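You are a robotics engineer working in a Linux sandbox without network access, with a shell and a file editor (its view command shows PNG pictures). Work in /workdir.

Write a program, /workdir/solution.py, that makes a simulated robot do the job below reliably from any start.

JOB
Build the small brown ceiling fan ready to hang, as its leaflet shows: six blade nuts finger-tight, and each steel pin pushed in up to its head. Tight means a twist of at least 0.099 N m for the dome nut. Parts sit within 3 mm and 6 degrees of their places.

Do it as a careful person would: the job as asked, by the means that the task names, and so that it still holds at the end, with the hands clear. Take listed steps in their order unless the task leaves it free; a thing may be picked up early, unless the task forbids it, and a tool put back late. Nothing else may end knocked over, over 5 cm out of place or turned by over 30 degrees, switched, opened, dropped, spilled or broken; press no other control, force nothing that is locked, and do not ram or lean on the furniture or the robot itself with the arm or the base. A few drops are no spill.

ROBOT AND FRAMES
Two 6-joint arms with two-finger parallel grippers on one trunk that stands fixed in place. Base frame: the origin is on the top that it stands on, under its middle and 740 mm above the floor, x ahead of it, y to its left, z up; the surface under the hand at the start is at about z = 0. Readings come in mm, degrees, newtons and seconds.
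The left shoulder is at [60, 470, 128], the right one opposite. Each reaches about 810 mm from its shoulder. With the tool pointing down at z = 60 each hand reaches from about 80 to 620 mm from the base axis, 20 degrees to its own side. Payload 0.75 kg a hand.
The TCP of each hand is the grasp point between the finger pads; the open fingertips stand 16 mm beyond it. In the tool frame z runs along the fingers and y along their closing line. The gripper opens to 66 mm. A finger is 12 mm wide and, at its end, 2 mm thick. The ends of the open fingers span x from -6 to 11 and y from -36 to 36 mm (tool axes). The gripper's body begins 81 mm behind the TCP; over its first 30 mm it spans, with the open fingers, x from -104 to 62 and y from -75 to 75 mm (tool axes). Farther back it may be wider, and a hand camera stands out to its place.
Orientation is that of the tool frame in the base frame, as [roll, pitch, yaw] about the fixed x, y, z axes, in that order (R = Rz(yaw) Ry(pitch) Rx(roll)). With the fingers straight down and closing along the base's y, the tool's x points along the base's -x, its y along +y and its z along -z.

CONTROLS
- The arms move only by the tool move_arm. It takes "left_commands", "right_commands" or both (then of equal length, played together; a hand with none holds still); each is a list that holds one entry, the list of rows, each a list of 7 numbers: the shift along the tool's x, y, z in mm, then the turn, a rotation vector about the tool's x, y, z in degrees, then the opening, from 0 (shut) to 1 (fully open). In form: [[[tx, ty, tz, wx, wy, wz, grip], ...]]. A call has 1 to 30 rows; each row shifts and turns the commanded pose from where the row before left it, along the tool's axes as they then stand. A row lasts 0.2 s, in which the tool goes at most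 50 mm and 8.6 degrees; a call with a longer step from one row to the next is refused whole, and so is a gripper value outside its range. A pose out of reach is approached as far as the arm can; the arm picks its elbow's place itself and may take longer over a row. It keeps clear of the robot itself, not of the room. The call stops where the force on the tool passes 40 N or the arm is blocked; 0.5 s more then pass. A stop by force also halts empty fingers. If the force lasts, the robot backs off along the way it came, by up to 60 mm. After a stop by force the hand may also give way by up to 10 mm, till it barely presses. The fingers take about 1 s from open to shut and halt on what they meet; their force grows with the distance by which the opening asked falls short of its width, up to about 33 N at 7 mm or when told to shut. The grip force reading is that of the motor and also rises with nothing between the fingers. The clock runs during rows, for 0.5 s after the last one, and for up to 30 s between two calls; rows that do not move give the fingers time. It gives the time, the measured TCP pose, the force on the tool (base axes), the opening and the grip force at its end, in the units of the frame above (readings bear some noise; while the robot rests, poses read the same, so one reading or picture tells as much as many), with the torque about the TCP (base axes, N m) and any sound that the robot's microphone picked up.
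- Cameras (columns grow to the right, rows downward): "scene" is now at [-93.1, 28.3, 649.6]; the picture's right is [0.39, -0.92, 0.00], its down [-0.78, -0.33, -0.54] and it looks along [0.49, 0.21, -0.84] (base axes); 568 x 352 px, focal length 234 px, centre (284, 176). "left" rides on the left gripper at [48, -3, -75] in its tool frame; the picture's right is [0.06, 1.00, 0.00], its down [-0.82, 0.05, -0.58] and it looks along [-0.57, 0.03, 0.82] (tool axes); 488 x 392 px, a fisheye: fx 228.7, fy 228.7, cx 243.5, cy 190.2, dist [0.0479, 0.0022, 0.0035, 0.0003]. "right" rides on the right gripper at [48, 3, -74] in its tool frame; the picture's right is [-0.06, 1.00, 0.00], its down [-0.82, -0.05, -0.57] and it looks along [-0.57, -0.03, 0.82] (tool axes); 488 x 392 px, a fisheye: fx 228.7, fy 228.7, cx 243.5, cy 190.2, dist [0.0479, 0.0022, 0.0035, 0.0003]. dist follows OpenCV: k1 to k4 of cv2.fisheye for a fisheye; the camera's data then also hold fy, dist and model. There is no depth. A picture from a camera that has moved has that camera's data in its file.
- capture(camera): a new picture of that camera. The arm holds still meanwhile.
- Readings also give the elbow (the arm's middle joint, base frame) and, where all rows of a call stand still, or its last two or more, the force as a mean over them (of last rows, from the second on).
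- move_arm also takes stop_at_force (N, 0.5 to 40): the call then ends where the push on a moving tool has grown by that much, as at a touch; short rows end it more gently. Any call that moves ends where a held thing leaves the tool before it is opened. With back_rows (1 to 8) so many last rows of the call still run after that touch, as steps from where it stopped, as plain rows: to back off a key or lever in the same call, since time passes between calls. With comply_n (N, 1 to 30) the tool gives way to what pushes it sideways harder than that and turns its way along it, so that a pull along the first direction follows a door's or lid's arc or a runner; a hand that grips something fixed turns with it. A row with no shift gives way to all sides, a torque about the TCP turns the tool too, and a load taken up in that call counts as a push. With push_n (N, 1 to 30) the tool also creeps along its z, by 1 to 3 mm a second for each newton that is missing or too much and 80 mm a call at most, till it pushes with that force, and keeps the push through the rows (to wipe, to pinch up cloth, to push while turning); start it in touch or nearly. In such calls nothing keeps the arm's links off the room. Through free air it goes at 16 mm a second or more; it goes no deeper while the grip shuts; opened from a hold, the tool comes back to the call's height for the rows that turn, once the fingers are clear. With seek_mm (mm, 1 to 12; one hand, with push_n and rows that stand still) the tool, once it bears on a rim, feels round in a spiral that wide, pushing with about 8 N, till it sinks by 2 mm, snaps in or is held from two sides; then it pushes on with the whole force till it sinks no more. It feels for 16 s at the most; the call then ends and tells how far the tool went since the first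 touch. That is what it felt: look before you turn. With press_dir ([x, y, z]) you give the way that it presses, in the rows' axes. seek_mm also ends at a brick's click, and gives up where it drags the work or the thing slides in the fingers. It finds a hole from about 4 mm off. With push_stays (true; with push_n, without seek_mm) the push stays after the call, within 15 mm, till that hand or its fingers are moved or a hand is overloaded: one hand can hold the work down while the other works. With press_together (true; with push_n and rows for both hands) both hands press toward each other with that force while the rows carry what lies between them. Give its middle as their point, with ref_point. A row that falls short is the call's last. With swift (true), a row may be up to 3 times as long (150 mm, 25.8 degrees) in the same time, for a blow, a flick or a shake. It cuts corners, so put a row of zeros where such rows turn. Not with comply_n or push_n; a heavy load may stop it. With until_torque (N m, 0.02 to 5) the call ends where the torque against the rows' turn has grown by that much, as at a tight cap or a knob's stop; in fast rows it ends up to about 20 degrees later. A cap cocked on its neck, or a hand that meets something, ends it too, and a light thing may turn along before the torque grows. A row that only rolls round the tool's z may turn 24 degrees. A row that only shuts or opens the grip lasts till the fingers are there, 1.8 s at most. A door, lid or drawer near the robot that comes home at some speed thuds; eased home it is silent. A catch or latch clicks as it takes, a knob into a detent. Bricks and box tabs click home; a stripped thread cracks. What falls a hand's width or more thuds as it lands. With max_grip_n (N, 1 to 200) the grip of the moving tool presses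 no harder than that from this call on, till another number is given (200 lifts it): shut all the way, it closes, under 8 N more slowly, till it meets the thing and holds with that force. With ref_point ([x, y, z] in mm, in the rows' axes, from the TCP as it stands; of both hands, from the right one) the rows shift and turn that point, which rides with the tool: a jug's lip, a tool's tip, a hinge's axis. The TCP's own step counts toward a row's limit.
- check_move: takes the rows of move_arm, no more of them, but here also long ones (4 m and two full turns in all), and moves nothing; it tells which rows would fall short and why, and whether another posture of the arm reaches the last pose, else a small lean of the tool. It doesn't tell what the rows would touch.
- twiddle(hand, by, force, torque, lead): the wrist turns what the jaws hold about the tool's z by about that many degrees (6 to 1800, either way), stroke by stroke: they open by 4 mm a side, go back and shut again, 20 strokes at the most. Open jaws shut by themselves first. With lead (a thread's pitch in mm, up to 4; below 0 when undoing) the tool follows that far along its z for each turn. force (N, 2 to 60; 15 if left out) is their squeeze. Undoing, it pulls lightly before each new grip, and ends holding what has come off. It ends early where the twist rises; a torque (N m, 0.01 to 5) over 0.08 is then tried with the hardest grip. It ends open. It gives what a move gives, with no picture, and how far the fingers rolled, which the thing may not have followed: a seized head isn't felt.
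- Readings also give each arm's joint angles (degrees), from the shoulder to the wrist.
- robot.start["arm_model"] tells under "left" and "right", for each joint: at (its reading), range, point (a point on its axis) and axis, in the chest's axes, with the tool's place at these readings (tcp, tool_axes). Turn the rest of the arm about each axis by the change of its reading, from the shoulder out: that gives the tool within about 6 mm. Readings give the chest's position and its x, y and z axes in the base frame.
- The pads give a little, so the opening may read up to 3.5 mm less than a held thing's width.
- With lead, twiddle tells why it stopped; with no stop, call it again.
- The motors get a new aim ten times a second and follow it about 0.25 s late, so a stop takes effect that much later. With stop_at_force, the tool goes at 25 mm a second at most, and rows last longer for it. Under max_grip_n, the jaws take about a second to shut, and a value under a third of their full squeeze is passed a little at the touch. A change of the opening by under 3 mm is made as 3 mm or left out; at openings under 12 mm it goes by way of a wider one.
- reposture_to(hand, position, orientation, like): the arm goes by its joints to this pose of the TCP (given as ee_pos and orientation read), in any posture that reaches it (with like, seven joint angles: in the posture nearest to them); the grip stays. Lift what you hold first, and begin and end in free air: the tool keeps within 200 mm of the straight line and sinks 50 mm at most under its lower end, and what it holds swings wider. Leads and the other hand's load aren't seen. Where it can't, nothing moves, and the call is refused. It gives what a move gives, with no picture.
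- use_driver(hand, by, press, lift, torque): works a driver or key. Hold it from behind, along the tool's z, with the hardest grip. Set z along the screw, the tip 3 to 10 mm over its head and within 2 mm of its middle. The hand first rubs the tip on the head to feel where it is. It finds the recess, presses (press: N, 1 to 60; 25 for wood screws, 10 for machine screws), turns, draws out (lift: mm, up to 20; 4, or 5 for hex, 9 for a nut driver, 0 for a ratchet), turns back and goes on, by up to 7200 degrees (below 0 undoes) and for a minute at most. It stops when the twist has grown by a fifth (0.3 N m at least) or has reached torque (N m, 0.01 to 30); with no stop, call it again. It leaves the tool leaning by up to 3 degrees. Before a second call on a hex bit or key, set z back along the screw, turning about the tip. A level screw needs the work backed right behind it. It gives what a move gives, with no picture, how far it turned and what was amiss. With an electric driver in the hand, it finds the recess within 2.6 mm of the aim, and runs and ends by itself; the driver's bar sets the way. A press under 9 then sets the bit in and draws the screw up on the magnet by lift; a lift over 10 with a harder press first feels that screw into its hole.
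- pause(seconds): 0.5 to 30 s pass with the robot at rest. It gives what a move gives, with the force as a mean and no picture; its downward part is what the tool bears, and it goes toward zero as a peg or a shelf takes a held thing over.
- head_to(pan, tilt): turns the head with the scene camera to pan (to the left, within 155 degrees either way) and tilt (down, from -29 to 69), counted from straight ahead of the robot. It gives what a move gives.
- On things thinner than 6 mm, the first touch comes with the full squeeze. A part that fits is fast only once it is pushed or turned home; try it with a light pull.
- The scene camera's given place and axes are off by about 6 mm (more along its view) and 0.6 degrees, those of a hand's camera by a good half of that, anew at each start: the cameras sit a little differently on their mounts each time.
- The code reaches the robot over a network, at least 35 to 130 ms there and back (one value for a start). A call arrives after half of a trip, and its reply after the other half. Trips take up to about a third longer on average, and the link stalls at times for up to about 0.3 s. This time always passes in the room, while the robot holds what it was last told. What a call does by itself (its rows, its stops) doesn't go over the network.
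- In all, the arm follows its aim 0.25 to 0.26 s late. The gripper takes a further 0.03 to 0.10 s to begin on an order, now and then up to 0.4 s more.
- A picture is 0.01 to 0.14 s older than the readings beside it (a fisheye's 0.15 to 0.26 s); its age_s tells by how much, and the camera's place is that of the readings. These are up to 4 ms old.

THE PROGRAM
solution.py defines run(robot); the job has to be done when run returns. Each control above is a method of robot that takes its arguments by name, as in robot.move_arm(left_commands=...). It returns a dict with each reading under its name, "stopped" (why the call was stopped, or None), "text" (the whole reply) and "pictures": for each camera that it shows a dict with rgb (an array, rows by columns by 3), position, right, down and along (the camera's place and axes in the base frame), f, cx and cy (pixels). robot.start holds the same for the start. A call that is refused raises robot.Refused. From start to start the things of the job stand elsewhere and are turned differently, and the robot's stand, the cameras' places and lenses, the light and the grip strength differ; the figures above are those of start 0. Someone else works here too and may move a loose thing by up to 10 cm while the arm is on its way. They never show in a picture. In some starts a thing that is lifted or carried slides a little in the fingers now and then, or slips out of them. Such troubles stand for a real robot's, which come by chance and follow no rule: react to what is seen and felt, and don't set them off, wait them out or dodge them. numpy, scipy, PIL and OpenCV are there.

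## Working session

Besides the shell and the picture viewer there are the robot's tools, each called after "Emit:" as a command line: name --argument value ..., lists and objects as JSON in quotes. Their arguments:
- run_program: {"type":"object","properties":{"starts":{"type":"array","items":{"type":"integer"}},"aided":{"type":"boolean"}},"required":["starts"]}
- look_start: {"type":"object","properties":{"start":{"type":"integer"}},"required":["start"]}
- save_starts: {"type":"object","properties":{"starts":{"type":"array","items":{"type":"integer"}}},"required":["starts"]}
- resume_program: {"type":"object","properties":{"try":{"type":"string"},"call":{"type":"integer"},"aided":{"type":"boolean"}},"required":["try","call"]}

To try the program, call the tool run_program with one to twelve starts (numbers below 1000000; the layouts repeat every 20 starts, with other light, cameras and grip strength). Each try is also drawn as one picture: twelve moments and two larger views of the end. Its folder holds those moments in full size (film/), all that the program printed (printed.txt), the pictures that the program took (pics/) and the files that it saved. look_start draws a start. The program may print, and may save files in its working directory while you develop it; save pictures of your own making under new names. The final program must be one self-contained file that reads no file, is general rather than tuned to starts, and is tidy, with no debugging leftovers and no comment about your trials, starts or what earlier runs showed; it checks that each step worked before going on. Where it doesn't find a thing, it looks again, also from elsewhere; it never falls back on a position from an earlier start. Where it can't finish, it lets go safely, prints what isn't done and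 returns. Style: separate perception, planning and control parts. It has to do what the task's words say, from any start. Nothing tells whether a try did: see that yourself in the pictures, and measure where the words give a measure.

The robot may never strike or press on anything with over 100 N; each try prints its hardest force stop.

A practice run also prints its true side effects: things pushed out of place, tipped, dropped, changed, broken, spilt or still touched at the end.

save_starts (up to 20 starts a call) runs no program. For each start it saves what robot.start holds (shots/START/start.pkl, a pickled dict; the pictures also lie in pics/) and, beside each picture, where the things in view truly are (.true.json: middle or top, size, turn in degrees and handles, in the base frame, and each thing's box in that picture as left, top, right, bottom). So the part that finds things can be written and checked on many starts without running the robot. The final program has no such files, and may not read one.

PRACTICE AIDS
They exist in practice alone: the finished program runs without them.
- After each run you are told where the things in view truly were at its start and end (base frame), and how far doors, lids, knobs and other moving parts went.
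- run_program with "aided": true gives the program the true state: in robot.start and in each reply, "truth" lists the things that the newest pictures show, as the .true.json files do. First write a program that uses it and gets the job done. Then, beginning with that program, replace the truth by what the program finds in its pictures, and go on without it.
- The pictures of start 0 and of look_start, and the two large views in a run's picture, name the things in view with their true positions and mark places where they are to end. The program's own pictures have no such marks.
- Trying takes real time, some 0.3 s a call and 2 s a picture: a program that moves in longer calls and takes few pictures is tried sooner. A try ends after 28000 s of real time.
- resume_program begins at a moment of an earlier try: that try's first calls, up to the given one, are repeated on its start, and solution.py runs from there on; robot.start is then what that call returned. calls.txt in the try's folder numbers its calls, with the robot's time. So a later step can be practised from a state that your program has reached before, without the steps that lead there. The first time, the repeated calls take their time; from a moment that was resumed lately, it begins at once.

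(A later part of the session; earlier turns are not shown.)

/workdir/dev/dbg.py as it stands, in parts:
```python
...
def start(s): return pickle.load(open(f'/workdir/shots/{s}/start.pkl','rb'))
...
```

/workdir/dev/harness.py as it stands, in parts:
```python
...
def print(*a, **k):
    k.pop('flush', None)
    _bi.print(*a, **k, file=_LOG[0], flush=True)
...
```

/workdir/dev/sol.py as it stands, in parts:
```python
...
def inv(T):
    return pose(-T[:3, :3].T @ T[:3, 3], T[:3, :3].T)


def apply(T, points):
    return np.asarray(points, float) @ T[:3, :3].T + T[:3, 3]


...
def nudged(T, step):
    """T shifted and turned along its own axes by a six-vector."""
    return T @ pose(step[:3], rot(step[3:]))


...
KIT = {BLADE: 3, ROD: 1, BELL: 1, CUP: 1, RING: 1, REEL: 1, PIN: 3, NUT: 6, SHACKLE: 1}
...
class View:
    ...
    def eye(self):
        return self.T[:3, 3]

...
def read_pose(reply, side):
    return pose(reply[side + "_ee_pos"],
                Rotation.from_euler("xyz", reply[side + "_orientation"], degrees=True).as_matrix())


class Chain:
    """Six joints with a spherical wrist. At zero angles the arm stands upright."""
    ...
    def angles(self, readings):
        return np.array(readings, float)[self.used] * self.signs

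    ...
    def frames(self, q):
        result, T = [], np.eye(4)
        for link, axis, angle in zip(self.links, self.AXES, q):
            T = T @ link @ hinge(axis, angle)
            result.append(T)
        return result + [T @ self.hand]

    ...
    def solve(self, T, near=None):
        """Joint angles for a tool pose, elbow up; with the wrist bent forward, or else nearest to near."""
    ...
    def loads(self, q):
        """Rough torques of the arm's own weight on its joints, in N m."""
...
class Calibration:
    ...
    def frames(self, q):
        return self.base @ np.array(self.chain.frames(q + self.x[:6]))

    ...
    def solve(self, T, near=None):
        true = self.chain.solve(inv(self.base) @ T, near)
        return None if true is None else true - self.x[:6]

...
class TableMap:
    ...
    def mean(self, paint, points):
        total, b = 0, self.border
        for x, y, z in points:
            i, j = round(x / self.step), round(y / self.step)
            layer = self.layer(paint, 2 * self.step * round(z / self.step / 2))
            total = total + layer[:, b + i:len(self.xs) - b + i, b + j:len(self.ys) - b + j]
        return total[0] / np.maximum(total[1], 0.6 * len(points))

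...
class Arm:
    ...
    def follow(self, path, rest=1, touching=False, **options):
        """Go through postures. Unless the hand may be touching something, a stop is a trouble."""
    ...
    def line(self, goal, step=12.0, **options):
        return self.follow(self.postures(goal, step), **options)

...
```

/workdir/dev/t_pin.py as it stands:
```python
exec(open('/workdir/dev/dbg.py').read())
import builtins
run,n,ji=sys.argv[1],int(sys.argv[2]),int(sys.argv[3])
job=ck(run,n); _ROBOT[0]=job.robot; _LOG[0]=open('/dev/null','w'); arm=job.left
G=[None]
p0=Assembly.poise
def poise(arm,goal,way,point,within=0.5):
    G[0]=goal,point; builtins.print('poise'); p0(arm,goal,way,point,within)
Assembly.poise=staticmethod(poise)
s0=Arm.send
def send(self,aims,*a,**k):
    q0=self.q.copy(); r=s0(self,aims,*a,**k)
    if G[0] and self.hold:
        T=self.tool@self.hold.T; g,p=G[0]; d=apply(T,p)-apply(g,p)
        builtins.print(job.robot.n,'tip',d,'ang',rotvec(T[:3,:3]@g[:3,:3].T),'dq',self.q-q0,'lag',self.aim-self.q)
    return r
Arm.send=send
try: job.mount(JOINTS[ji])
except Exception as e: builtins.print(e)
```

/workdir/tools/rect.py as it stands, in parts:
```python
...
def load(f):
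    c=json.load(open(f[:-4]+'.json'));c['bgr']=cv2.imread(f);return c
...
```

View /workdir/view/a.png

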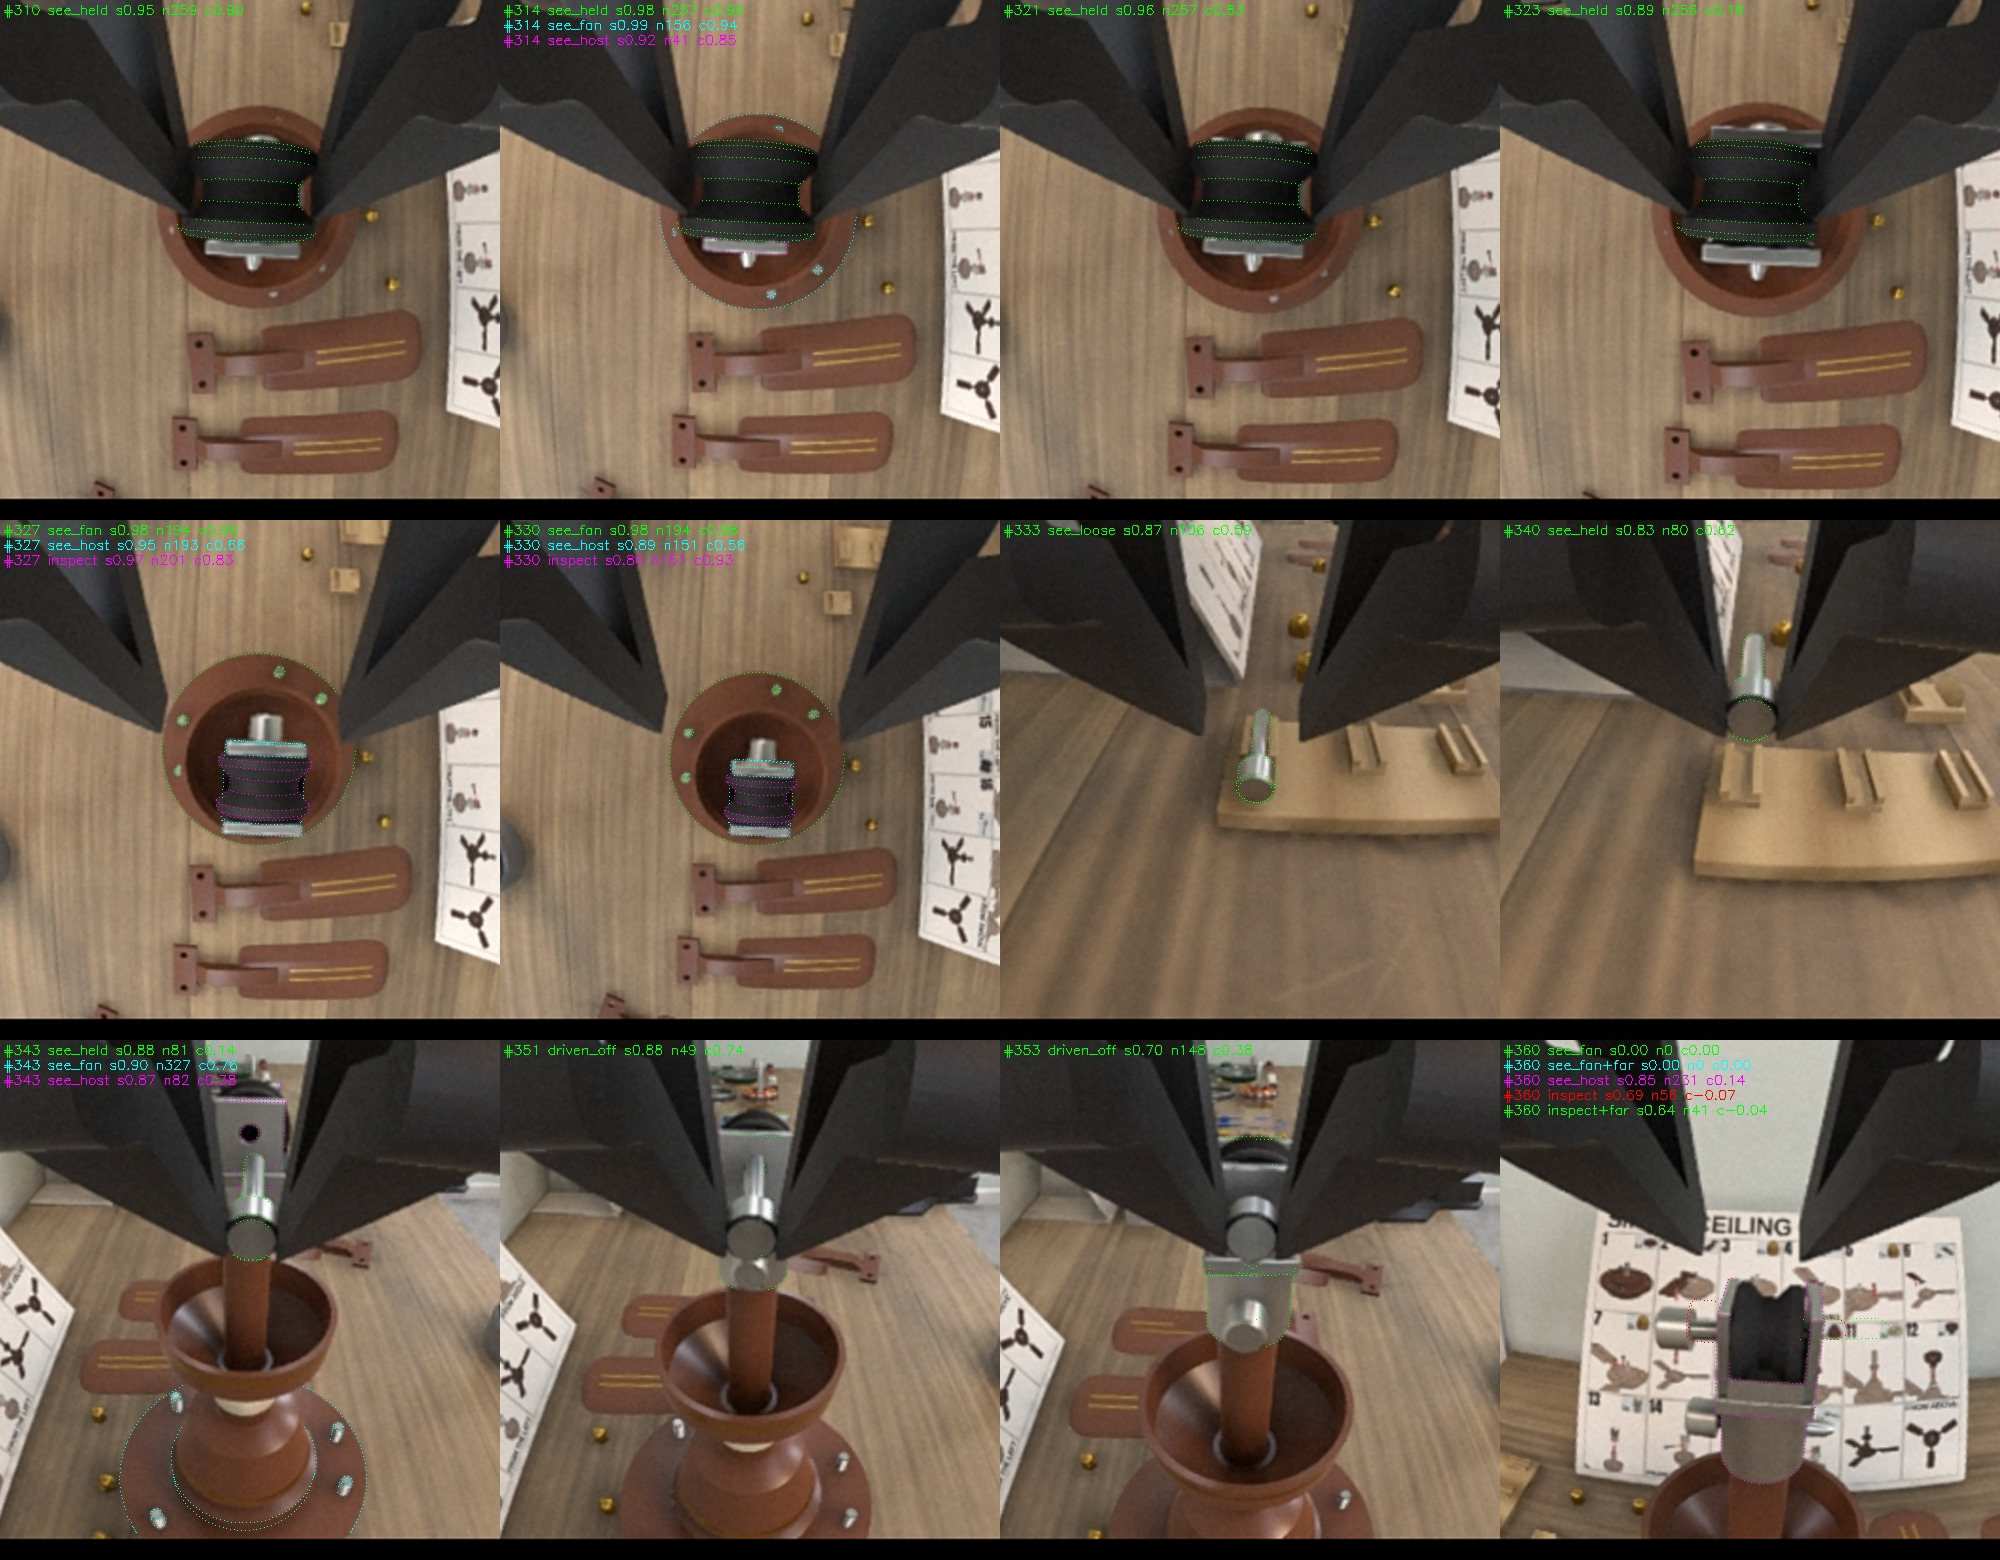

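```bash
cd /workdir; export OPENBLAS_NUM_THREADS=1; ls runs/*/follow.pkl | wc -l; cat > dev/t_lag2.py <<'E'
exec(open('/workdir/dev/dbg.py').read())
import builtins; print=builtins.print
ch=Chain(start(0),'left'); chs={'left':ch,'right':Chain(start(0),'right')}
D=[]
for f in sorted(glob.glob('runs/*/follow.pkl')):
    for side,q0,path,q,sent,name,HT in pickle.load(open(f,'rb')):
        P=np.vstack([q0,path]); d=np.diff(P,axis=0); s=np.zeros(6); run=np.zeros(6)
        for row in d:
            m=np.abs(row)>0.02; ns=np.where(m,np.sign(row),s); run=np.where(ns!=s,0,run)+np.abs(row)*m; s=ns
        c=chs[side]; F=c.frames(q); pl=np.zeros(6)
        if name:
            k=[k for k in KIT if k.name==name][0]; p=apply(F[6]@HT,k.core.mean(0))
            for j in range(1,6):
                lever,axis=p-F[j][:3,3],F[j][:3,c.AXES[j]]; pl[j]=0.00981*(lever[0]*axis[1]-lever[1]*axis[0])
        D.append(dict(f=f,side=side,q=q,lag=sent-q,s=s,run=run,name=name,pl=pl,g=c.loads(q),err=P[-1]-q,last=np.abs(d[-1]),n=len(d)))
pickle.dump(D,open('/tmp/lag.pkl','wb'))
print(len(D), {n:sum(d['name']==n for d in D) for n in set(d['name'] for d in D)})
for j in range(6):
    E=[d for d in D if d['name'] in (None,'nut','pin') and d['run'][j]>0.8]
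    A=np.array([[d['s'][j],d['g'][j],d['s'][j]*abs(d['g'][j]),1] for d in E]); y=np.array([d['lag'][j] for d in E]); k=np.abs(y)<2
    x=np.linalg.lstsq(A[k],y[k],rcond=None)[0]; r=y-A@x
    print('j%d n%d'%(j+1,len(E)),x,'rms %.2f'%r[k].std(),'err rms %.2f'%np.std([d['err'][j] for d in E if abs(d['err'][j])<2]),'g range',np.percentile(A[:,1],[5,95]))
    for name in ('blade','rod','bell canopy','cup canopy','shackle','reel','trim ring'):
        H=[d for d in D if d['name']==name and d['run'][j]>0.8]
        if H and j:
            r=np.array([d['lag'][j]-np.dot([d['s'][j],d['g'][j],d['s'][j]*abs(d['g'][j]),1],x) for d in H]); p=np.array([d['pl'][j] for d in H])
            print('      %-12s n%d  resid mean %.2f sd %.2f  per kg-torque %.2f (pl %.2f)'%(name,len(H),r.mean(),r.std(),r@p/(p@p+1e-9),p.mean()))
E
python dev/t_lag2.py
```

```text
36
1273 {None: 998, 'reel': 12, 'shackle': 15, 'pin': 101, 'nut': 49, 'bell canopy': 4, 'cup canopy': 8, 'blade': 64, 'trim ring': 6, 'rod': 16}
j1 n875 [0.07 0.   0.   0.03] rms 0.27 err rms 0.27 g range [0. 0.]
j2 n898 [ 0.12 -0.06  0.06 -0.01] rms 0.33 err rms 0.34 g range [ 2.77 11.23]
      blade        n20  resid mean -0.04 sd 0.43  per kg-torque -0.01 (pl 4.52)
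      rod          n6  resid mean -0.23 sd 0.23  per kg-torque -0.06 (pl 4.12)
      bell canopy  n2  resid mean -0.40 sd 0.22  per kg-torque -0.15 (pl 2.83)
      cup canopy   n3  resid mean -0.06 sd 0.18  per kg-torque -0.00 (pl 3.22)
      shackle      n5  resid mean -0.36 sd 0.19  per kg-torque -0.09 (pl 3.91)
      reel         n3  resid mean -0.26 sd 0.10  per kg-torque -0.07 (pl 3.98)
      trim ring    n3  resid mean 0.11 sd 0.21  per kg-torque 0.03 (pl 3.79)
j3 n894 [ 0.9  -0.01 -0.14  0.09] rms 0.41 err rms 0.41 g range [4.21 4.98]
      blade        n29  resid mean 0.02 sd 0.39  per kg-torque 0.01 (pl 2.86)
      rod          n9  resid mean 0.07 sd 0.44  per kg-torque 0.03 (pl 2.88)
      bell canopy  n3  resid mean 0.28 sd 0.61  per kg-torque 0.10 (pl 2.66)
      cup canopy   n3  resid mean 0.15 sd 0.17  per kg-torque 0.05 (pl 2.74)
      shackle      n9  resid mean 1.27 sd 0.86  per kg-torque 0.41 (pl 3.09)
      reel         n7  resid mean 0.20 sd 0.30  per kg-torque 0.06 (pl 3.11)
      trim ring    n4  resid mean 0.11 sd 0.22  per kg-torque 0.05 (pl 2.43)
j4 n764 [ 0.11  0.1  -0.04  0.01] rms 0.37 err rms 0.38 g range [-0.46  0.45]
      blade        n10  resid mean 0.11 sd 0.18  per kg-torque 0.18 (pl 0.35)
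      rod          n2  resid mean -0.33 sd 0.12  per kg-torque -1.62 (pl 0.14)
      bell canopy  n1  resid mean 0.13 sd 0.00  per kg-torque -0.08 (pl -1.67)
      cup canopy   n2  resid mean -0.48 sd 0.03  per kg-torque -0.33 (pl 1.46)
      shackle      n2  resid mean -0.31 sd 0.05  per kg-torque 0.57 (pl -0.53)
      reel         n2  resid mean 0.02 sd 0.16  per kg-torque 0.05 (pl 0.68)
      trim ring    n2  resid mean -0.04 sd 0.14  per kg-torque -0.03 (pl 1.38)
j5 n910 [ 0.2   0.25 -0.13 -0.01] rms 0.33 err rms 0.33 g range [-0.24  0.33]
      blade        n31  resid mean 0.05 sd 0.27  per kg-torque 0.04 (pl 0.01)
      rod          n8  resid mean -0.11 sd 0.21  per kg-torque -0.66 (pl 0.07)
      bell canopy  n3  resid mean 0.04 sd 0.50  per kg-torque -0.17 (pl -0.23)
      cup canopy   n3  resid mean -0.04 sd 0.18  per kg-torque -0.15 (pl -0.03)
      shackle      n6  resid mean -0.10 sd 0.32  per kg-torque -0.19 (pl 0.55)
      reel         n7  resid mean -0.10 sd 0.27  per kg-torque -0.24 (pl 0.48)
      trim ring    n4  resid mean -0.02 sd 0.21  per kg-torque -0.12 (pl -0.20)
j6 n881 [ 0.13  2.38 -0.07  0.05] rms 0.37 err rms 0.37 g range [-0.  0.]
      blade        n12  resid mean -0.09 sd 0.26  per kg-torque 5.94 (pl -0.00)
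      rod          n8  resid mean -0.05 sd 0.16  per kg-torque -29.31 (pl 0.00)
      bell canopy  n3  resid mean 0.01 sd 0.29  per kg-torque 23.40 (pl 0.00)
      cup canopy   n3  resid mean 0.17 sd 0.24  per kg-torque -0.52 (pl -0.32)
      shackle      n3  resid mean 0.17 sd 0.23  per kg-torque -37.02 (pl -0.00)
      reel         n3  resid mean -0.22 sd 0.26  per kg-torque 9.55 (pl 0.00)
      trim ring    n3  resid mean 0.14 sd 0.25  per kg-torque 72.84 (pl 0.00)
```

```bash
cd /workdir; export OPENBLAS_NUM_THREADS=1; sed -i 's/d=apply(T,p)-apply(g,p)/d=apply(T,p)-apply(g,p); d=d if len(sys.argv)<5 else g[:3,:3].T@d/; s/"lag",self.aim-self.q)/"lag",self.aim-self.q)/' dev/t_pin.py; sed -i "s/'lag',self.aim-self.q)/'lag',self.aim-self.q,'F',self.reply['left_wrist_force'])/" dev/t_pin.py; python dev/t_pin.py 026_start3 201 14 | head -24; python dev/t_pin.py 026_start3 330 17 | head -12;  python dev/t_pin.py 026_start1 41 9 | head -12
```

```text
poise
214 tip [ 1.91 -3.65 46.46] ang [-1.04 -0.67  0.15] dq [-0.24 -0.97  1.75 -0.01 -1.59 -0.74] lag [-0.05 -1.67  2.94 -0.31 -0.83 -0.19] F [4.3, -6.9, 5.0]
215 tip [ 1.86 -5.1  44.83] ang [-2.03 -1.06  0.08] dq [-0.01 -1.11  2.06 -0.32 -1.85 -0.78] lag [ 0.01 -1.25  3.1  -0.08 -0.4   0.01] F [2.4, -5.3, 3.8]
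216 tip [ 1.48 -1.67 46.33] ang [-2.11 -1.46  0.23] dq [-0.   -0.87  1.01  0.31 -0.38 -0.16] lag [ 0.    0.87  1.93 -0.22  0.38  0.16] F [-1.4, 0.5, 1.6]
217 tip [ 1.65 -1.52 41.68] ang [-1.76 -1.35  0.32] dq [-0.03 -0.16  1.15  0.07 -0.56 -0.31] lag [ 0.03  0.77  1.25 -0.07  0.56  0.06] F [0.8, -0.8, 1.9]
218 tip [ 2.33 -3.95 36.51] ang [-0.6  -0.55 -0.01] dq [ 0.02  1.42 -1.13 -0.13  0.94  0.68] lag [-0.02 -0.11  1.13  0.13  0.55 -0.29] F [-2.4, 1.5, -2.6]
219 tip [ 1.45 -2.09 39.92] ang [-0.96 -0.75  0.21] dq [-0.   -0.46 -0.02  0.06  0.14 -0.16] lag [ 0.    0.12  1.9  -0.06 -0.14 -0.15] F [0.3, 0.0, 2.4]
220 tip [ 3.72 -6.07 27.38] ang [-2.14 -1.42  0.28] dq [-0.   -1.7   5.19 -0.25 -4.47 -1.9 ] lag [ 0.   -1.29  2.08 -0.15 -0.23 -0.06] F [2.5, -6.1, 5.2]
222 tip [ 4.65 -7.22 31.02] ang [-2.66 -1.73  0.37] dq [ 0.05  0.11 -0.71  0.   -0.06  0.03] lag [-0.05 -0.47  0.71 -0.    0.06 -0.03] F [0.0, 0.5, -2.4]
223 tip [  6.41 -10.21  50.54] ang [-3.78 -2.38  0.33] dq [-0.    1.6  -6.01  0.14  2.87  1.22] lag [0.   0.04 1.   0.14 0.31 0.13] F [-2.5, 5.0, -5.3]
224 tip [ 3.24 -4.14 48.75] ang [-1.21 -0.28  0.41] dq [ 0.38  1.99 -3.26 -0.29  4.21  1.75] lag [ 0.35 -0.36  1.42 -0.26  0.21  0.63] F [-3.4, 5.0, -5.2]
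226 tip [ 1.67 -1.46 50.93] ang [-1.27 -0.72  0.08] dq [-0.1  -0.85  0.85  0.26 -0.32  0.3 ] lag [-0.32 -0.69  1.24  0.25  0.32  0.2 ] F [3.6, -6.5, 5.5]
228 tip [ 0.11 -1.63 47.07] ang [-0.56 -0.06 -0.46] dq [ 0.11  0.39  0.09 -0.47  0.34  0.63] lag [-0.11  0.27  0.93  0.06  0.32 -0.11] F [-0.5, 1.3, -0.5]
poise
230 tip [ 1.31 -0.2  38.36] ang [-0.52 -0.11  0.16] dq [ 0.68 -1.5   4.01 -0.96 -2.86  0.65] lag [-0.11 -0.71  0.06  0.09  0.34  0.32] F [2.1, -5.8, 4.7]
231 tip [ 0.87 -0.42 33.63] ang [-0.34 -0.    0.25] dq [-0.09 -0.3   1.37  0.   -0.75 -0.47] lag [-0.3  -1.09  0.89  0.27 -0.33 -0.01] F [4.3, -6.3, 4.7]
232 tip [-0.1   0.78 35.73] ang [-0.24  0.08 -0.01] dq [ 0.02 -0.06 -0.39 -0.07  0.46  0.44] lag [-0.02 -0.3   1.07 -0.2  -0.46  0.03] F [0.3, 0.4, -0.6]
233 tip [-0.41  0.86 30.99] ang [0.42 0.66 0.28] dq [ 0.03  0.46  0.19 -0.07  0.31 -0.21] lag [-0.03  0.08  0.36  0.07 -0.31 -0.23] F [0.9, -0.1, 1.8]
234 tip [-0.4   0.66 31.79] ang [0.42 0.66 0.18] dq [-0.    0.1  -0.31 -0.01  0.16  0.16] lag [ 0.   -0.46  0.27  0.01 -0.16 -0.16] F [0.4, 0.1, -1.1]
235 tip [-0.6   1.46 30.78] ang [0.61 0.75 0.36] dq [ 0.01 -0.02  0.21  0.06  0.07 -0.14] lag [-0.01 -0.34 -0.21 -0.06 -0.45  0.14] F [-1.6, 3.2, -3.0]
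236 tip [-0.37  2.08 18.83] ang [0.96 0.76 0.36] dq [-0.03 -1.02  3.87  0.03 -2.4  -0.87] lag [ 0.03 -1.03  0.23 -0.31 -0.25 -0.19] F [3.0, -5.2, 3.8]
238 tip [-0.36  1.98 -1.26] ang [0.59 0.62 0.47] dq [ 0.03 -1.88  6.65 -0.19 -4.85 -1.9 ] lag [-0.03 -0.77  0.33 -0.12  0.07  0.04] F [3.0, -5.2, 3.8]
240 tip [-0.53  2.   -0.97] ang [0.61 0.73 0.58] dq [ 0.02  0.08 -0.05 -0.03  0.04 -0.04] lag [-0.02 -0.43  0.05  0.03 -0.04  0.04] F [1.3, -1.7, 0.6]
poise
344 tip [ 2.26 48.75 -0.56] ang [0.11 0.18 0.11] dq [ 0.14  0.08 -0.55 -0.48 -0.25 -1.41] lag [-0.14 -0.35 -0.32 -0.15 -0.34 -0.08] F [-1.5, 0.4, -2.2]
345 tip [ 1.58 42.72  1.16] ang [-0.1   0.12  0.55] dq [-1.02  0.19 -0.43  0.21 -0.59 -1.34] lag [-0.23  0.53 -0.43  0.17 -0.15  0.41] F [-3.3, 3.3, -2.8]
346 tip [ 1.2  43.2   1.21] ang [0.29 0.03 0.7 ] dq [-0.21 -0.05 -0.16  0.47  0.17 -0.37] lag [-0.13 -0.23  0.16 -0.15 -0.17  0.37] F [-1.1, 0.9, -1.8]
347 tip [ 2.26 42.63 -0.66] ang [0.5  0.19 0.2 ] dq [ 0.05  0.53 -0.32 -0.04  0.27  0.48] lag [-0.05 -0.04  0.32  0.04 -0.27  0.09] F [-1.8, 1.2, -1.0]
348 tip [ 1.32 42.12  1.12] ang [ 0.4   0.19 -0.21] dq [-0.03  0.11 -0.43 -0.18  0.39  0.18] lag [ 0.03 -0.39  0.43 -0.24 -0.39  0.22] F [-2.2, 0.0, -2.5]
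349 tip [ 1.6  42.86  2.15] ang [ 0.59 -0.17 -0.31] dq [-0.03 -0.03 -0.27  0.31  0.14  0.1 ] lag [ 0.03 -0.25  0.27 -0.15 -0.14  0.32] F [1.6, -0.7, 0.9]
350 tip [ 2.01 31.2   3.74] ang [ 0.68 -0.32 -0.32] dq [-1.85  1.23 -1.72  0.61 -0.41 -1.74] lag [-0.32  0.21  0.1   0.05 -0.54 -0.2 ] F [-2.7, 3.8, -2.9]
352 tip [-0.67 -1.85  3.28] ang [ 1.16 -0.07 -0.45] dq [-5.2   3.71 -4.42  1.81 -1.08 -4.79] lag [-0.03  0.02  0.08 -0.23 -0.75  0.03] F [-3.8, 2.4, -4.9]
354 tip [-0.48 -1.85  3.08] ang [ 1.16 -0.07 -0.35] dq [-0.07  0.1  -0.05  0.16 -0.19 -0.03] lag [ 0.07 -0.42  0.05 -0.16  0.19  0.03] F [3.8, -2.8, 2.7]
poise
59 tip [ 1.36  0.08 36.66] ang [ 0.52 -0.16 -0.21] dq [ 0.1  -1.08  2.97  0.21 -2.2   0.34] lag [ 0.41 -1.55  0.95 -0.62 -0.5   0.04] F [5.9, -5.5, 3.2]
60 tip [ 0.69  0.5  30.77] ang [ 0.2  -0.22  0.11] dq [ 0.12 -1.23  3.01 -0.08 -2.07  0.03] lag [ 0.3  -0.88 -0.01 -0.49  0.11  0.23] F [6.2, -6.0, 2.7]
61 tip [ 0.34 -0.08 33.87] ang [-0.1  -0.71  0.09] dq [-0.24 -0.55  0.19  0.19 -0.21 -0.12] lag [ 0.24  0.59 -0.19 -0.47  0.21  0.12] F [0.1, -0.3, -0.3]
62 tip [-0.39 -1.36 34.08] ang [-0.29 -0.78  0.32] dq [-0.15 -0.21  0.27 -0.01 -0.31 -0.34] lag [ 0.15  0.66 -0.27  0.01  0.31 -0.19] F [-0.9, 1.5, -1.0]
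63 tip [-0.87 -0.35 28.53] ang [ 0.41 -0.47  0.38] dq [-0.18  0.42  0.45  0.29 -0.16 -0.13] lag [ 0.18 -0.04  0.08  0.04  0.16  0.13] F [-1.8, 2.0, -3.3]
64 tip [-0.88 -1.22 29.65] ang [ 0.19 -0.61 -0.3 ] dq [-0.   -0.1  -0.07 -0.14 -0.    0.64] lag [ 0.   -0.12  0.07  0.14  0.    0.3 ] F [-4.5, 5.0, -5.1]
65 tip [-0.73 -3.38 19.  ] ang [-0.14 -0.6  -0.55] dq [ 0.05 -0.8   3.3  -0.22 -2.69  0.59] lag [-0.05 -0.94  0.07  0.22  0.28 -0.16] F [5.3, -5.3, 2.4]
67 tip [ 0.59 -2.82  2.45] ang [-0.01 -1.16 -0.6 ] dq [ 0.06 -1.79  5.79  0.03 -4.83  0.7 ] lag [-0.06 -0.45  0.53 -0.03  0.01  0.08] F [3.4, -2.7, 5.1]
69 tip [ 0.18 -0.66  2.55] ang [ 0.72 -1.02 -0.5 ] dq [ 0.04 -0.06  0.08  0.04 -0.12 -0.03] lag [-0.04 -0.32 -0.08 -0.04  0.12  0.03] F [2.9, -2.8, 2.6]
```

```bash
cd /workdir; export OPENBLAS_NUM_THREADS=1; cat > dev/t_aim.py <<'E'
exec(open('/workdir/dev/dbg.py').read())
import builtins; print=builtins.print
run,a,b=sys.argv[1],int(sys.argv[2]),int(sys.argv[3])
L=pickle.load(open(f'runs/{run}/log.pkl','rb')); S=L['start']; ch=Chain(S,'left')
C=read_pose(S,'left'); qc=ch.solve(C,ch.angles(S['left_joint angles'])); last=qc
for n in L:
    if n=='start' or L[n][0]!='move_arm' or 'left_commands' not in L[n][1]: continue
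    k,r=L[n][1:]
    rows=np.array(k['left_commands'][0])
    for row in rows: C=nudged(C,row[:6])
    q=ch.solve(read_pose(r,'left'),ch.angles(r['left_joint angles'])); qc=ch.solve(C,q)
    if r['stopped']: print(n,'STOP',r['stopped']); C=read_pose(r,'left'); qc=q
    if a<=n<=b: print(n,'rows',len(rows),'w%.0f'%r['left_gripper_width'],'q',q.round(0),'dq',q-last,'cmd-q',None if qc is None else qc-q,'xyz',(C-read_pose(r,'left'))[:3,3])
    last=q
E
python dev/t_aim.py 026_start3 186 240
```

```text
186 rows 4 w3 q [-27.  -4.  83. -53.  92.  80.] dq [ 1.38  2.1  -2.11 -2.12  5.2   3.7 ] cmd-q [ 0.38 -0.29 -0.15 -0.88  0.24  0.54] xyz [-0.94  1.05  4.85]
188 rows 2 w3 q [-27.  -5.  86. -53.  91.  82.] dq [-0.1  -0.99  2.44 -0.13 -1.61  2.03] cmd-q [ 0.07 -0.92 -0.15 -0.64  0.04 -0.1 ] xyz [-3.95  0.97  8.1 ]
189 rows 4 w3 q [-27.  -5.  86. -53.  90.  83.] dq [-0.03 -0.01  0.74 -0.11 -0.9   0.31] cmd-q [ 0.1   0.06  0.09 -0.78  0.36  0.3 ] xyz [-1.5  -0.39  1.14]
190 rows 5 w3 q [-27.  -5.  86. -53.  90.  82.] dq [-0.02 -0.02 -0.06  0.01  0.1  -0.26] cmd-q [ 0.09 -0.1  -0.19 -0.32  0.29 -0.12] xyz [-0.97  0.4   2.39]
191 rows 5 w3 q [-27.  -5.  86. -53.  90.  82.] dq [-0.24  0.18 -0.03  0.2   0.07 -0.07] cmd-q [ 0.31 -0.13 -0.22 -0.38  0.32  0.1 ] xyz [-0.05  1.26  2.85]
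192 rows 5 w3 q [-28.  -5.  86. -53.  90.  82.] dq [-0.15  0.04 -0.04  0.1  -0.05  0.04] cmd-q [ 0.23 -0.77 -0.22 -0.04  0.05 -0.  ] xyz [-1.55  2.25  5.92]
193 rows 5 w3 q [-27.  -5.  86. -53.  90.  82.] dq [ 0.17 -0.01 -0.12  0.1   0.05 -0.05] cmd-q [ 0.38 -0.71 -0.14 -0.42  0.25  0.09] xyz [-1.76  2.52  6.09]
194 rows 9 w3 q [-28.  -6.  88. -53.  88.  84.] dq [-0.09 -0.51  2.39  0.1  -1.5   1.75] cmd-q [ 0.26 -1.12  0.6  -0.41  0.1   0.47] xyz [-4.12  2.93  4.51]
196 rows 22 w3 q [-28.  -4. 110. -55.  75. 103.] dq [ -0.19   1.46  21.55  -2.63 -13.72  19.18] cmd-q [ 0.43  0.05  0.44 -0.83  0.47  0.45] xyz [-0.76  1.17 -0.29]
198 rows 1 w3 q [-28.  -4. 110. -55.  75. 104.] dq [-0.02 -0.01  0.14 -0.17 -0.12  0.3 ] cmd-q [ 0.26 -0.92 -0.14 -0.11  0.58 -0.25] xyz [-1.67  1.88  6.84]
199 rows 1 w16 q [-28.  -4. 110. -55.  75. 104.] dq [-0.   -0.04  0.01  0.09 -0.03  0.02] cmd-q [ 0.26 -0.88 -0.15 -0.2   0.61 -0.27] xyz [-1.67  1.68  6.94]
200 rows 10 w16 q [-22.  -6. 107. -54.  83. 103.] dq [ 6.18 -2.03 -3.47  1.63  7.95 -0.57] cmd-q [ 0.5  -1.06 -0.33 -0.18  0.56 -0.07] xyz [-1.    2.81  8.39]
202 rows 4 w40 q [-25. -21. 106. -44.  71.  90.] dq [ -3.48 -14.7   -1.13   9.56 -11.43 -13.25] cmd-q [ 0.4  -0.77 -0.86 -0.07  0.3  -0.02] xyz [-0.46  2.25  9.82]
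203 rows 25 w40 q [-20. -15. 135.  22.  42. -51.] dq [   4.94    6.23   29.16   66.5   -28.93 -140.45] cmd-q [ 1.03  0.15  0.43 -0.12 -0.71  0.78] xyz [ 0.35  4.74 -2.7 ]
205 rows 4 w40 q [-18. -11. 136.  24.  36. -52.] dq [ 1.9   3.55  1.67  1.91 -6.1  -1.33] cmd-q [ 0.69  0.31  0.23  0.11 -0.39  0.62] xyz [ 0.19  3.69 -2.51]
206 rows 5 w40 q [-17.  -7. 137.  27.  32. -54.] dq [ 0.85  3.83  0.22  2.24 -3.9  -1.97] cmd-q [ 0.62  0.07  0.24 -0.03 -0.13  0.86] xyz [-0.7   3.67 -1.54]
207 rows 3 w40 q [-17.  -7. 137.  27.  32. -54.] dq [ 0.07  0.71  0.07  0.4  -0.31 -0.46] cmd-q [ 0.77 -0.01 -0.15 -0.07 -0.56  0.95] xyz [2.98 2.74 1.28]
208 rows 1 w27 q [-17.  -6. 137.  27.  32. -54.] dq [ 0.15  0.04 -0.08 -0.12 -0.2   0.16] cmd-q [ 0.62 -0.05 -0.07  0.05 -0.35  0.79] xyz [1.98 2.64 0.98]
209 rows 10 w27 q [-17. -12. 132.  21.  41. -48.] dq [-0.06 -5.73 -4.15 -5.41  9.27  6.68] cmd-q [ 0.58 -1.   -0.82 -0.52  0.28  1.2 ] xyz [4.01 1.32 9.75]
211 rows 16 w27 q [-43. -10.  56.  14.  92. -50.] dq [-25.98   1.98 -76.37  -6.93  50.97  -2.12] cmd-q [ 0.52  0.88 -1.84 -0.6   0.57  0.14] xyz [ 2.24 -0.5   3.98]
212 rows 9 w27 q [-59.  10.  51.  23. 104. -51.] dq [-16.26  20.44  -5.25   8.48  12.46  -1.2 ] cmd-q [ 0.54 -0.01 -0.43 -0.31  0.26  0.26] xyz [1.86 2.45 1.75]
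214 rows 3 w27 q [-60.   9.  53.  23. 103. -52.] dq [-0.32 -1.08  1.88  0.01 -1.6  -0.86] cmd-q [ 0.64 -2.    1.16 -0.79 -0.88  0.15] xyz [-1.45  7.23  8.09]
215 rows 8 w27 q [-60.   8.  55.  23. 101. -53.] dq [-0.01 -1.11  2.06 -0.32 -1.85 -0.78] cmd-q [ 0.71 -2.04  1.4  -0.56 -0.9   0.3 ] xyz [-0.79  8.3   7.26]
216 rows 5 w27 q [-60.   7.  56.  23. 101. -53.] dq [-0.   -0.87  1.01  0.31 -0.38 -0.16] cmd-q [ 0.68 -0.05  0.12 -0.68 -0.19  0.54] xyz [ 2.34  1.6  -0.88]
217 rows 5 w27 q [-60.   7.  57.  23. 100. -53.] dq [-0.03 -0.16  1.15  0.07 -0.56 -0.31] cmd-q [ 0.7   0.25 -0.58 -0.57  0.01  0.45] xyz [3.28 0.88 0.72]
218 rows 5 w27 q [-60.   8.  56.  23. 101. -52.] dq [ 0.02  1.42 -1.13 -0.13  0.94  0.68] cmd-q [ 0.64 -0.28 -0.22 -0.35  0.03  0.21] xyz [2.2  3.3  2.76]
219 rows 5 w27 q [-60.   8.  56.  23. 101. -53.] dq [-0.   -0.46 -0.02  0.06  0.14 -0.16] cmd-q [ 0.66 -0.25  0.57 -0.55 -0.46  0.1 ] xyz [ 2.47  2.12 -1.5 ]
220 rows 11 w27 q [-60.   6.  61.  23.  97. -54.] dq [-0.   -1.7   5.19 -0.25 -4.47 -1.9 ] cmd-q [ 0.68 -1.78  0.92 -0.65 -0.65  0.16] xyz [-0.83  7.18  7.53]
222 rows 1 w27 q [-60.   6.  60.  23.  97. -54.] dq [-0.03 -0.   -0.6   0.1  -0.05 -0.03] cmd-q [ 0.62 -0.95 -0.48 -0.5  -0.34  0.19] xyz [1.09 4.06 9.44]
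223 rows 9 w27 q [-60.   8.  54.  23.  99. -53.] dq [-0.    1.6  -6.01  0.14  2.87  1.22] cmd-q [ 0.69 -0.41 -0.29 -0.37 -0.02  0.35] xyz [2.17 3.93 4.21]
224 rows 3 w27 q [-59.  10.  51.  23. 104. -51.] dq [ 0.38  1.99 -3.26 -0.29  4.21  1.75] cmd-q [ 1.05 -0.76  0.03 -0.79 -0.05  0.87] xyz [2.33 6.14 4.53]
226 rows 3 w27 q [-60.   9.  52.  23. 103. -51.] dq [-0.2  -0.88  0.87  0.29 -0.28  0.17] cmd-q [ 0.51 -1.49 -0.03 -0.35  0.    0.73] xyz [-1.42  7.5  10.46]
228 rows 3 w27 q [-60.   9.  52.  23. 104. -51.] dq [ 0.05  0.36  0.05 -0.44  0.43  0.59] cmd-q [ 0.69 -0.34  0.12 -0.5   0.05  0.43] xyz [1.72 3.71 1.21]
230 rows 3 w27 q [-59.   8.  56.  22. 101. -50.] dq [ 0.57 -1.5   3.92 -0.88 -2.73  0.61] cmd-q [ 0.72 -1.3  -0.36 -0.5   0.12  0.73] xyz [-0.27  7.26 10.64]
231 rows 4 w27 q [-59.   8.  57.  22. 100. -51.] dq [-0.09 -0.3   1.37  0.   -0.75 -0.47] cmd-q [ 0.37 -1.56  0.33 -0.17 -0.25  0.53] xyz [-1.45  6.6   9.45]
232 rows 5 w27 q [-59.   7.  57.  22. 101. -50.] dq [ 0.02 -0.06 -0.39 -0.07  0.46  0.44] cmd-q [ 0.64 -0.86  0.83 -0.63 -0.46  0.56] xyz [0.63 4.16 1.34]
233 rows 5 w27 q [-59.   8.  57.  22. 101. -50.] dq [ 0.03  0.46  0.19 -0.07  0.31 -0.21] cmd-q [ 0.61 -0.48  0.57 -0.39 -0.32  0.24] xyz [1.75 3.39 0.21]
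234 rows 5 w27 q [-59.   8.  57.  21. 101. -50.] dq [-0.    0.1  -0.31 -0.01  0.16  0.16] cmd-q [ 0.66 -1.1   0.47 -0.45 -0.17  0.25] xyz [0.26 6.03 4.99]
235 rows 5 w27 q [-59.   8.  57.  22. 101. -50.] dq [ 0.01 -0.02  0.21  0.06  0.07 -0.14] cmd-q [ 0.65 -0.98 -0.05 -0.53 -0.46  0.55] xyz [1.09 4.21 7.22]
236 rows 8 w27 q [-59.   7.  61.  22.  99. -51.] dq [-0.03 -1.02  3.87  0.03 -2.4  -0.87] cmd-q [ 0.68 -1.66  0.37 -0.77 -0.42  0.24] xyz [-1.01  6.49  9.34]
238 rows 12 w27 q [-59.   5.  68.  21.  94. -53.] dq [ 0.   -2.02  6.83 -0.16 -4.91 -1.96] cmd-q [ 0.6  -1.41  0.46 -0.56 -0.1   0.49] xyz [-0.94  6.39  6.84]
240 rows 1 w27 q [-59.   5.  68.  21.  94. -53.] dq [ 0.    0.01 -0.03  0.    0.02  0.01] cmd-q [ 0.61 -1.06  0.19 -0.41 -0.21  0.49] xyz [0.57 5.02 6.25]
```

```bash
cd /workdir; export OPENBLAS_NUM_THREADS=1; cat > dev/t_lag3.py <<'E'
exec(open('/workdir/dev/dbg.py').read())
import builtins; print=builtins.print
from scipy.optimize import least_squares
ALL=[]
for run in sys.argv[1:]:
    L=pickle.load(open(f'runs/{run}/log.pkl','rb')); S=L['start']; ch=Chain(S,'left')
    C0=C=read_pose(S,'left'); last=ch.solve(C,ch.angles(S['left_joint angles'])); D=[]
    for n in L:
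        if n=='start' or L[n][0]!='move_arm' or 'left_commands' not in L[n][1]: continue
        k,r=L[n][1:]; rows=np.array(k['left_commands'][0]); Cs=[C]
        for row in rows: C=nudged(C,row[:6]); Cs.append(C)
        if r['stopped']: break
        q=ch.solve(read_pose(r,'left'),ch.angles(r['left_joint angles']))
        P=[ch.solve(c,q) for c in Cs[-5:]]
        if any(p is None for p in P): continue
        P=np.array(P); still=np.abs(P[-1]-P[-2]).max()<1e-6
        d=P[-2]-P[-3] if len(P)>2 else 0*q
        if still and len(rows)>3: D.append(dict(run=run,n=n,C=C,q=q,s=np.sign(d),v=np.abs(d),ok=(np.abs(q-last)>0.8)&(np.sign(q-last)==np.sign(d))&(np.abs(d)>0.01),g=ch.loads(q),w=r['left_gripper_width'],F=r['left_wrist_force']))
        last=q
    def lags(x): 
        O=nudged(C0,x[:6])@inv(C0); return np.array([ch.solve(O@d['C'],d['q'])-d['q'] for d in D])
    s=np.array([d['s'] for d in D]); ok=np.array([d['ok'] for d in D]); g=np.array([d['g'] for d in D])
    def res(x): return (lags(x)-s*x[6:12]-np.abs(g)*np.eye(6)[1]*x[12]-x[13]*np.eye(6)[2])*ok
    x=least_squares(lambda x:np.r_[res(x).ravel(),0.01*x],np.zeros(14),loss='soft_l1',f_scale=0.3).x
    r=res(x); print(run,len(D),'offset',x[:6],'lead',x[6:12],'sag',x[12:],'rms',np.sqrt((r**2).sum(0)/ok.sum(0)))
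    T=nudged(C0,x[:6]); print('    start cmd',T[:3,3],Rotation.from_matrix(T[:3,:3]).as_euler('xyz',degrees=True),'read',S['left_ee_pos'],S['left_orientation'],'dq',ch.solve(T)-ch.solve(C0))
    for d,l,rr in zip(D,lags(x),r): d['lag']=l; d['res']=rr
    ALL+=D
pickle.dump(ALL,open('/tmp/lag3.pkl','wb'))
E
python dev/t_lag3.py 026_start3 026_start1 026_start9 026_start0 026_start2 026_start8
```

```text
026_start3 163 offset [ 0.51 -1.75 -1.33 -0.11 -0.41 -0.1 ] lead [0.13 0.62 0.41 0.21 0.18 0.16] sag [-0.09 -0.32] rms [0.24 0.28 0.36 0.24 0.27 0.29]
    start cmd [284.1  437.34 351.83] [ 179.69   -0.09 -179.8 ] read [284.6, 439.1, 350.5] [179.8, -0.5, -179.9] dq [-0.6  -0.18 -0.13  0.18 -0.08 -0.63]
026_start1 86 offset [-0.57  0.03 -3.75  0.22 -0.64 -0.  ] lead [0.14 0.63 0.48 0.17 0.23 0.17] sag [-0.11 -0.4 ] rms [0.16 0.25 0.3  0.22 0.26 0.22]
    start cmd [285.42 361.01 269.94] [179.92  -0.06 179.9 ] read [284.8, 361.0, 266.2] [179.7, -0.7, 179.9] dq [ 0.   -0.25 -0.51  0.08  0.09  0.01]
026_start9 51 offset [ 0.65  1.25 -2.92  0.36 -0.6   0.06] lead [0.13 0.67 0.38 0.29 0.23 0.24] sag [-0.12 -0.23] rms [0.18 0.28 0.28 0.18 0.24 0.22]
    start cmd [284.77 307.72 354.03] [179.86   0.1  179.93] read [285.4, 306.5, 351.1] [179.5, -0.5, -180.0] dq [ 0.09 -0.45 -0.16  0.06 -0.09  0.18]
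026_start0 49 offset [ 1.27  0.55 -2.74  0.02 -0.72 -0.14] lead [0.12 0.73 0.32 0.1  0.22 0.11] sag [-0.11 -0.45] rms [0.09 0.17 0.22 0.14 0.17 0.2 ]
    start cmd [325.46 453.34 326.85] [ 179.92    0.02 -179.86] read [326.7, 452.8, 324.1] [179.9, -0.7, 180.0] dq [ 0.08 -0.53 -0.06  0.03 -0.13 -0.05]
026_start2 70 offset [ 0.21  0.47 -4.48  0.25 -0.8   0.06] lead [0.18 0.67 0.45 0.22 0.2  0.13] sag [-0.13 -0.22] rms [0.15 0.19 0.22 0.17 0.2  0.25]
    start cmd [323.84 359.43 270.69] [179.85   0.1  179.93] read [324.0, 359.0, 266.2] [179.6, -0.7, -180.0] dq [ 0.01 -0.5  -0.38  0.08  0.05  0.08]
026_start8 70 offset [ 0.82  0.05 -2.68  0.18 -0.6  -0.  ] lead [0.12 0.61 0.42 0.21 0.17 0.27] sag [-0.1 -0.4] rms [0.14 0.22 0.24 0.19 0.24 0.22]
    start cmd [264.9  362.13 318.99] [179.88   0.1  180.  ] read [265.7, 362.1, 316.3] [179.7, -0.5, -180.0] dq [-0.18 -0.37 -0.24  0.12 -0.01 -0.15]
```

```bash
cd /workdir; export OPENBLAS_NUM_THREADS=1; python -c "import matplotlib; print(matplotlib.__version__)"; cat > dev/plot.py <<'E'
import cv2,numpy as np
def panel(x,y,c=None,title='',ylim=None,size=(480,300)):
    W,H=size; im=np.full((H,W,3),255,np.uint8); x=np.array(x,float);y=np.array(y,float)
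    x0,x1=x.min(),x.max()+1e-9; y0,y1=ylim or (y.min(),y.max()+1e-9)
    f=lambda a,b:(int(30+(a-x0)/(x1-x0)*(W-40)),int(H-20-(b-y0)/(y1-y0)*(H-40)))
    cv2.line(im,f(x0,0),f(x1,0),(200,200,200))
    for i in range(len(x)): cv2.circle(im,f(x[i],y[i]),2,[(255,0,0),(0,0,255),(0,160,0),(0,160,255),(200,0,200),(0,0,0)][0 if c is None else int(c[i])%6],-1)
    cv2.putText(im,'%s  x %.2f..%.2f y %.2f..%.2f'%(title,x0,x1,y0,y1),(4,12),0,.42,(0,0,0)); return im
def grid(ims,cols,out='/workdir/view/a.png'):
    while len(ims)%cols: ims.append(ims[0]*0)
    cv2.imwrite(out,np.vstack([np.hstack(ims[i:i+cols]) for i in range(0,len(ims),cols)]))
E
cat > /tmp/p.py <<'E'
import pickle,sys; sys.path.append('dev'); from plot import *
D=pickle.load(open('/tmp/lag3.pkl','rb')); ims=[]
for j in range(6):
    E=[d for d in D if d['ok'][j]]
    lag=[d['lag'][j] for d in E]; c=[d['s'][j]>0 for d in E]
    ims+=[panel([d['q'][j] for d in E],lag,c,'j%d lag vs q'%(j+1),(-2,1.2) if j in(1,2) else (-1,1),(600,260)),panel([np.log10(d['v'][j]) for d in E],lag,c,'vs log v',(-2,1.2) if j in(1,2) else (-1,1),(600,260)),panel([d['g'][j] if j in (1,2,3,4) else d['n'] for d in E],lag,c,'vs g',(-2,1.2) if j in(1,2) else (-1,1),(600,260))]
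grid(ims,3)
E
python /tmp/p.py
```

```text
Traceback (most recent call last):
  File "<string>", line 1, in <module>
    import matplotlib; print(matplotlib.__version__)
    ^^^^^^^^^^^^^^^^^
ModuleNotFoundError: No module named 'matplotlib'
```

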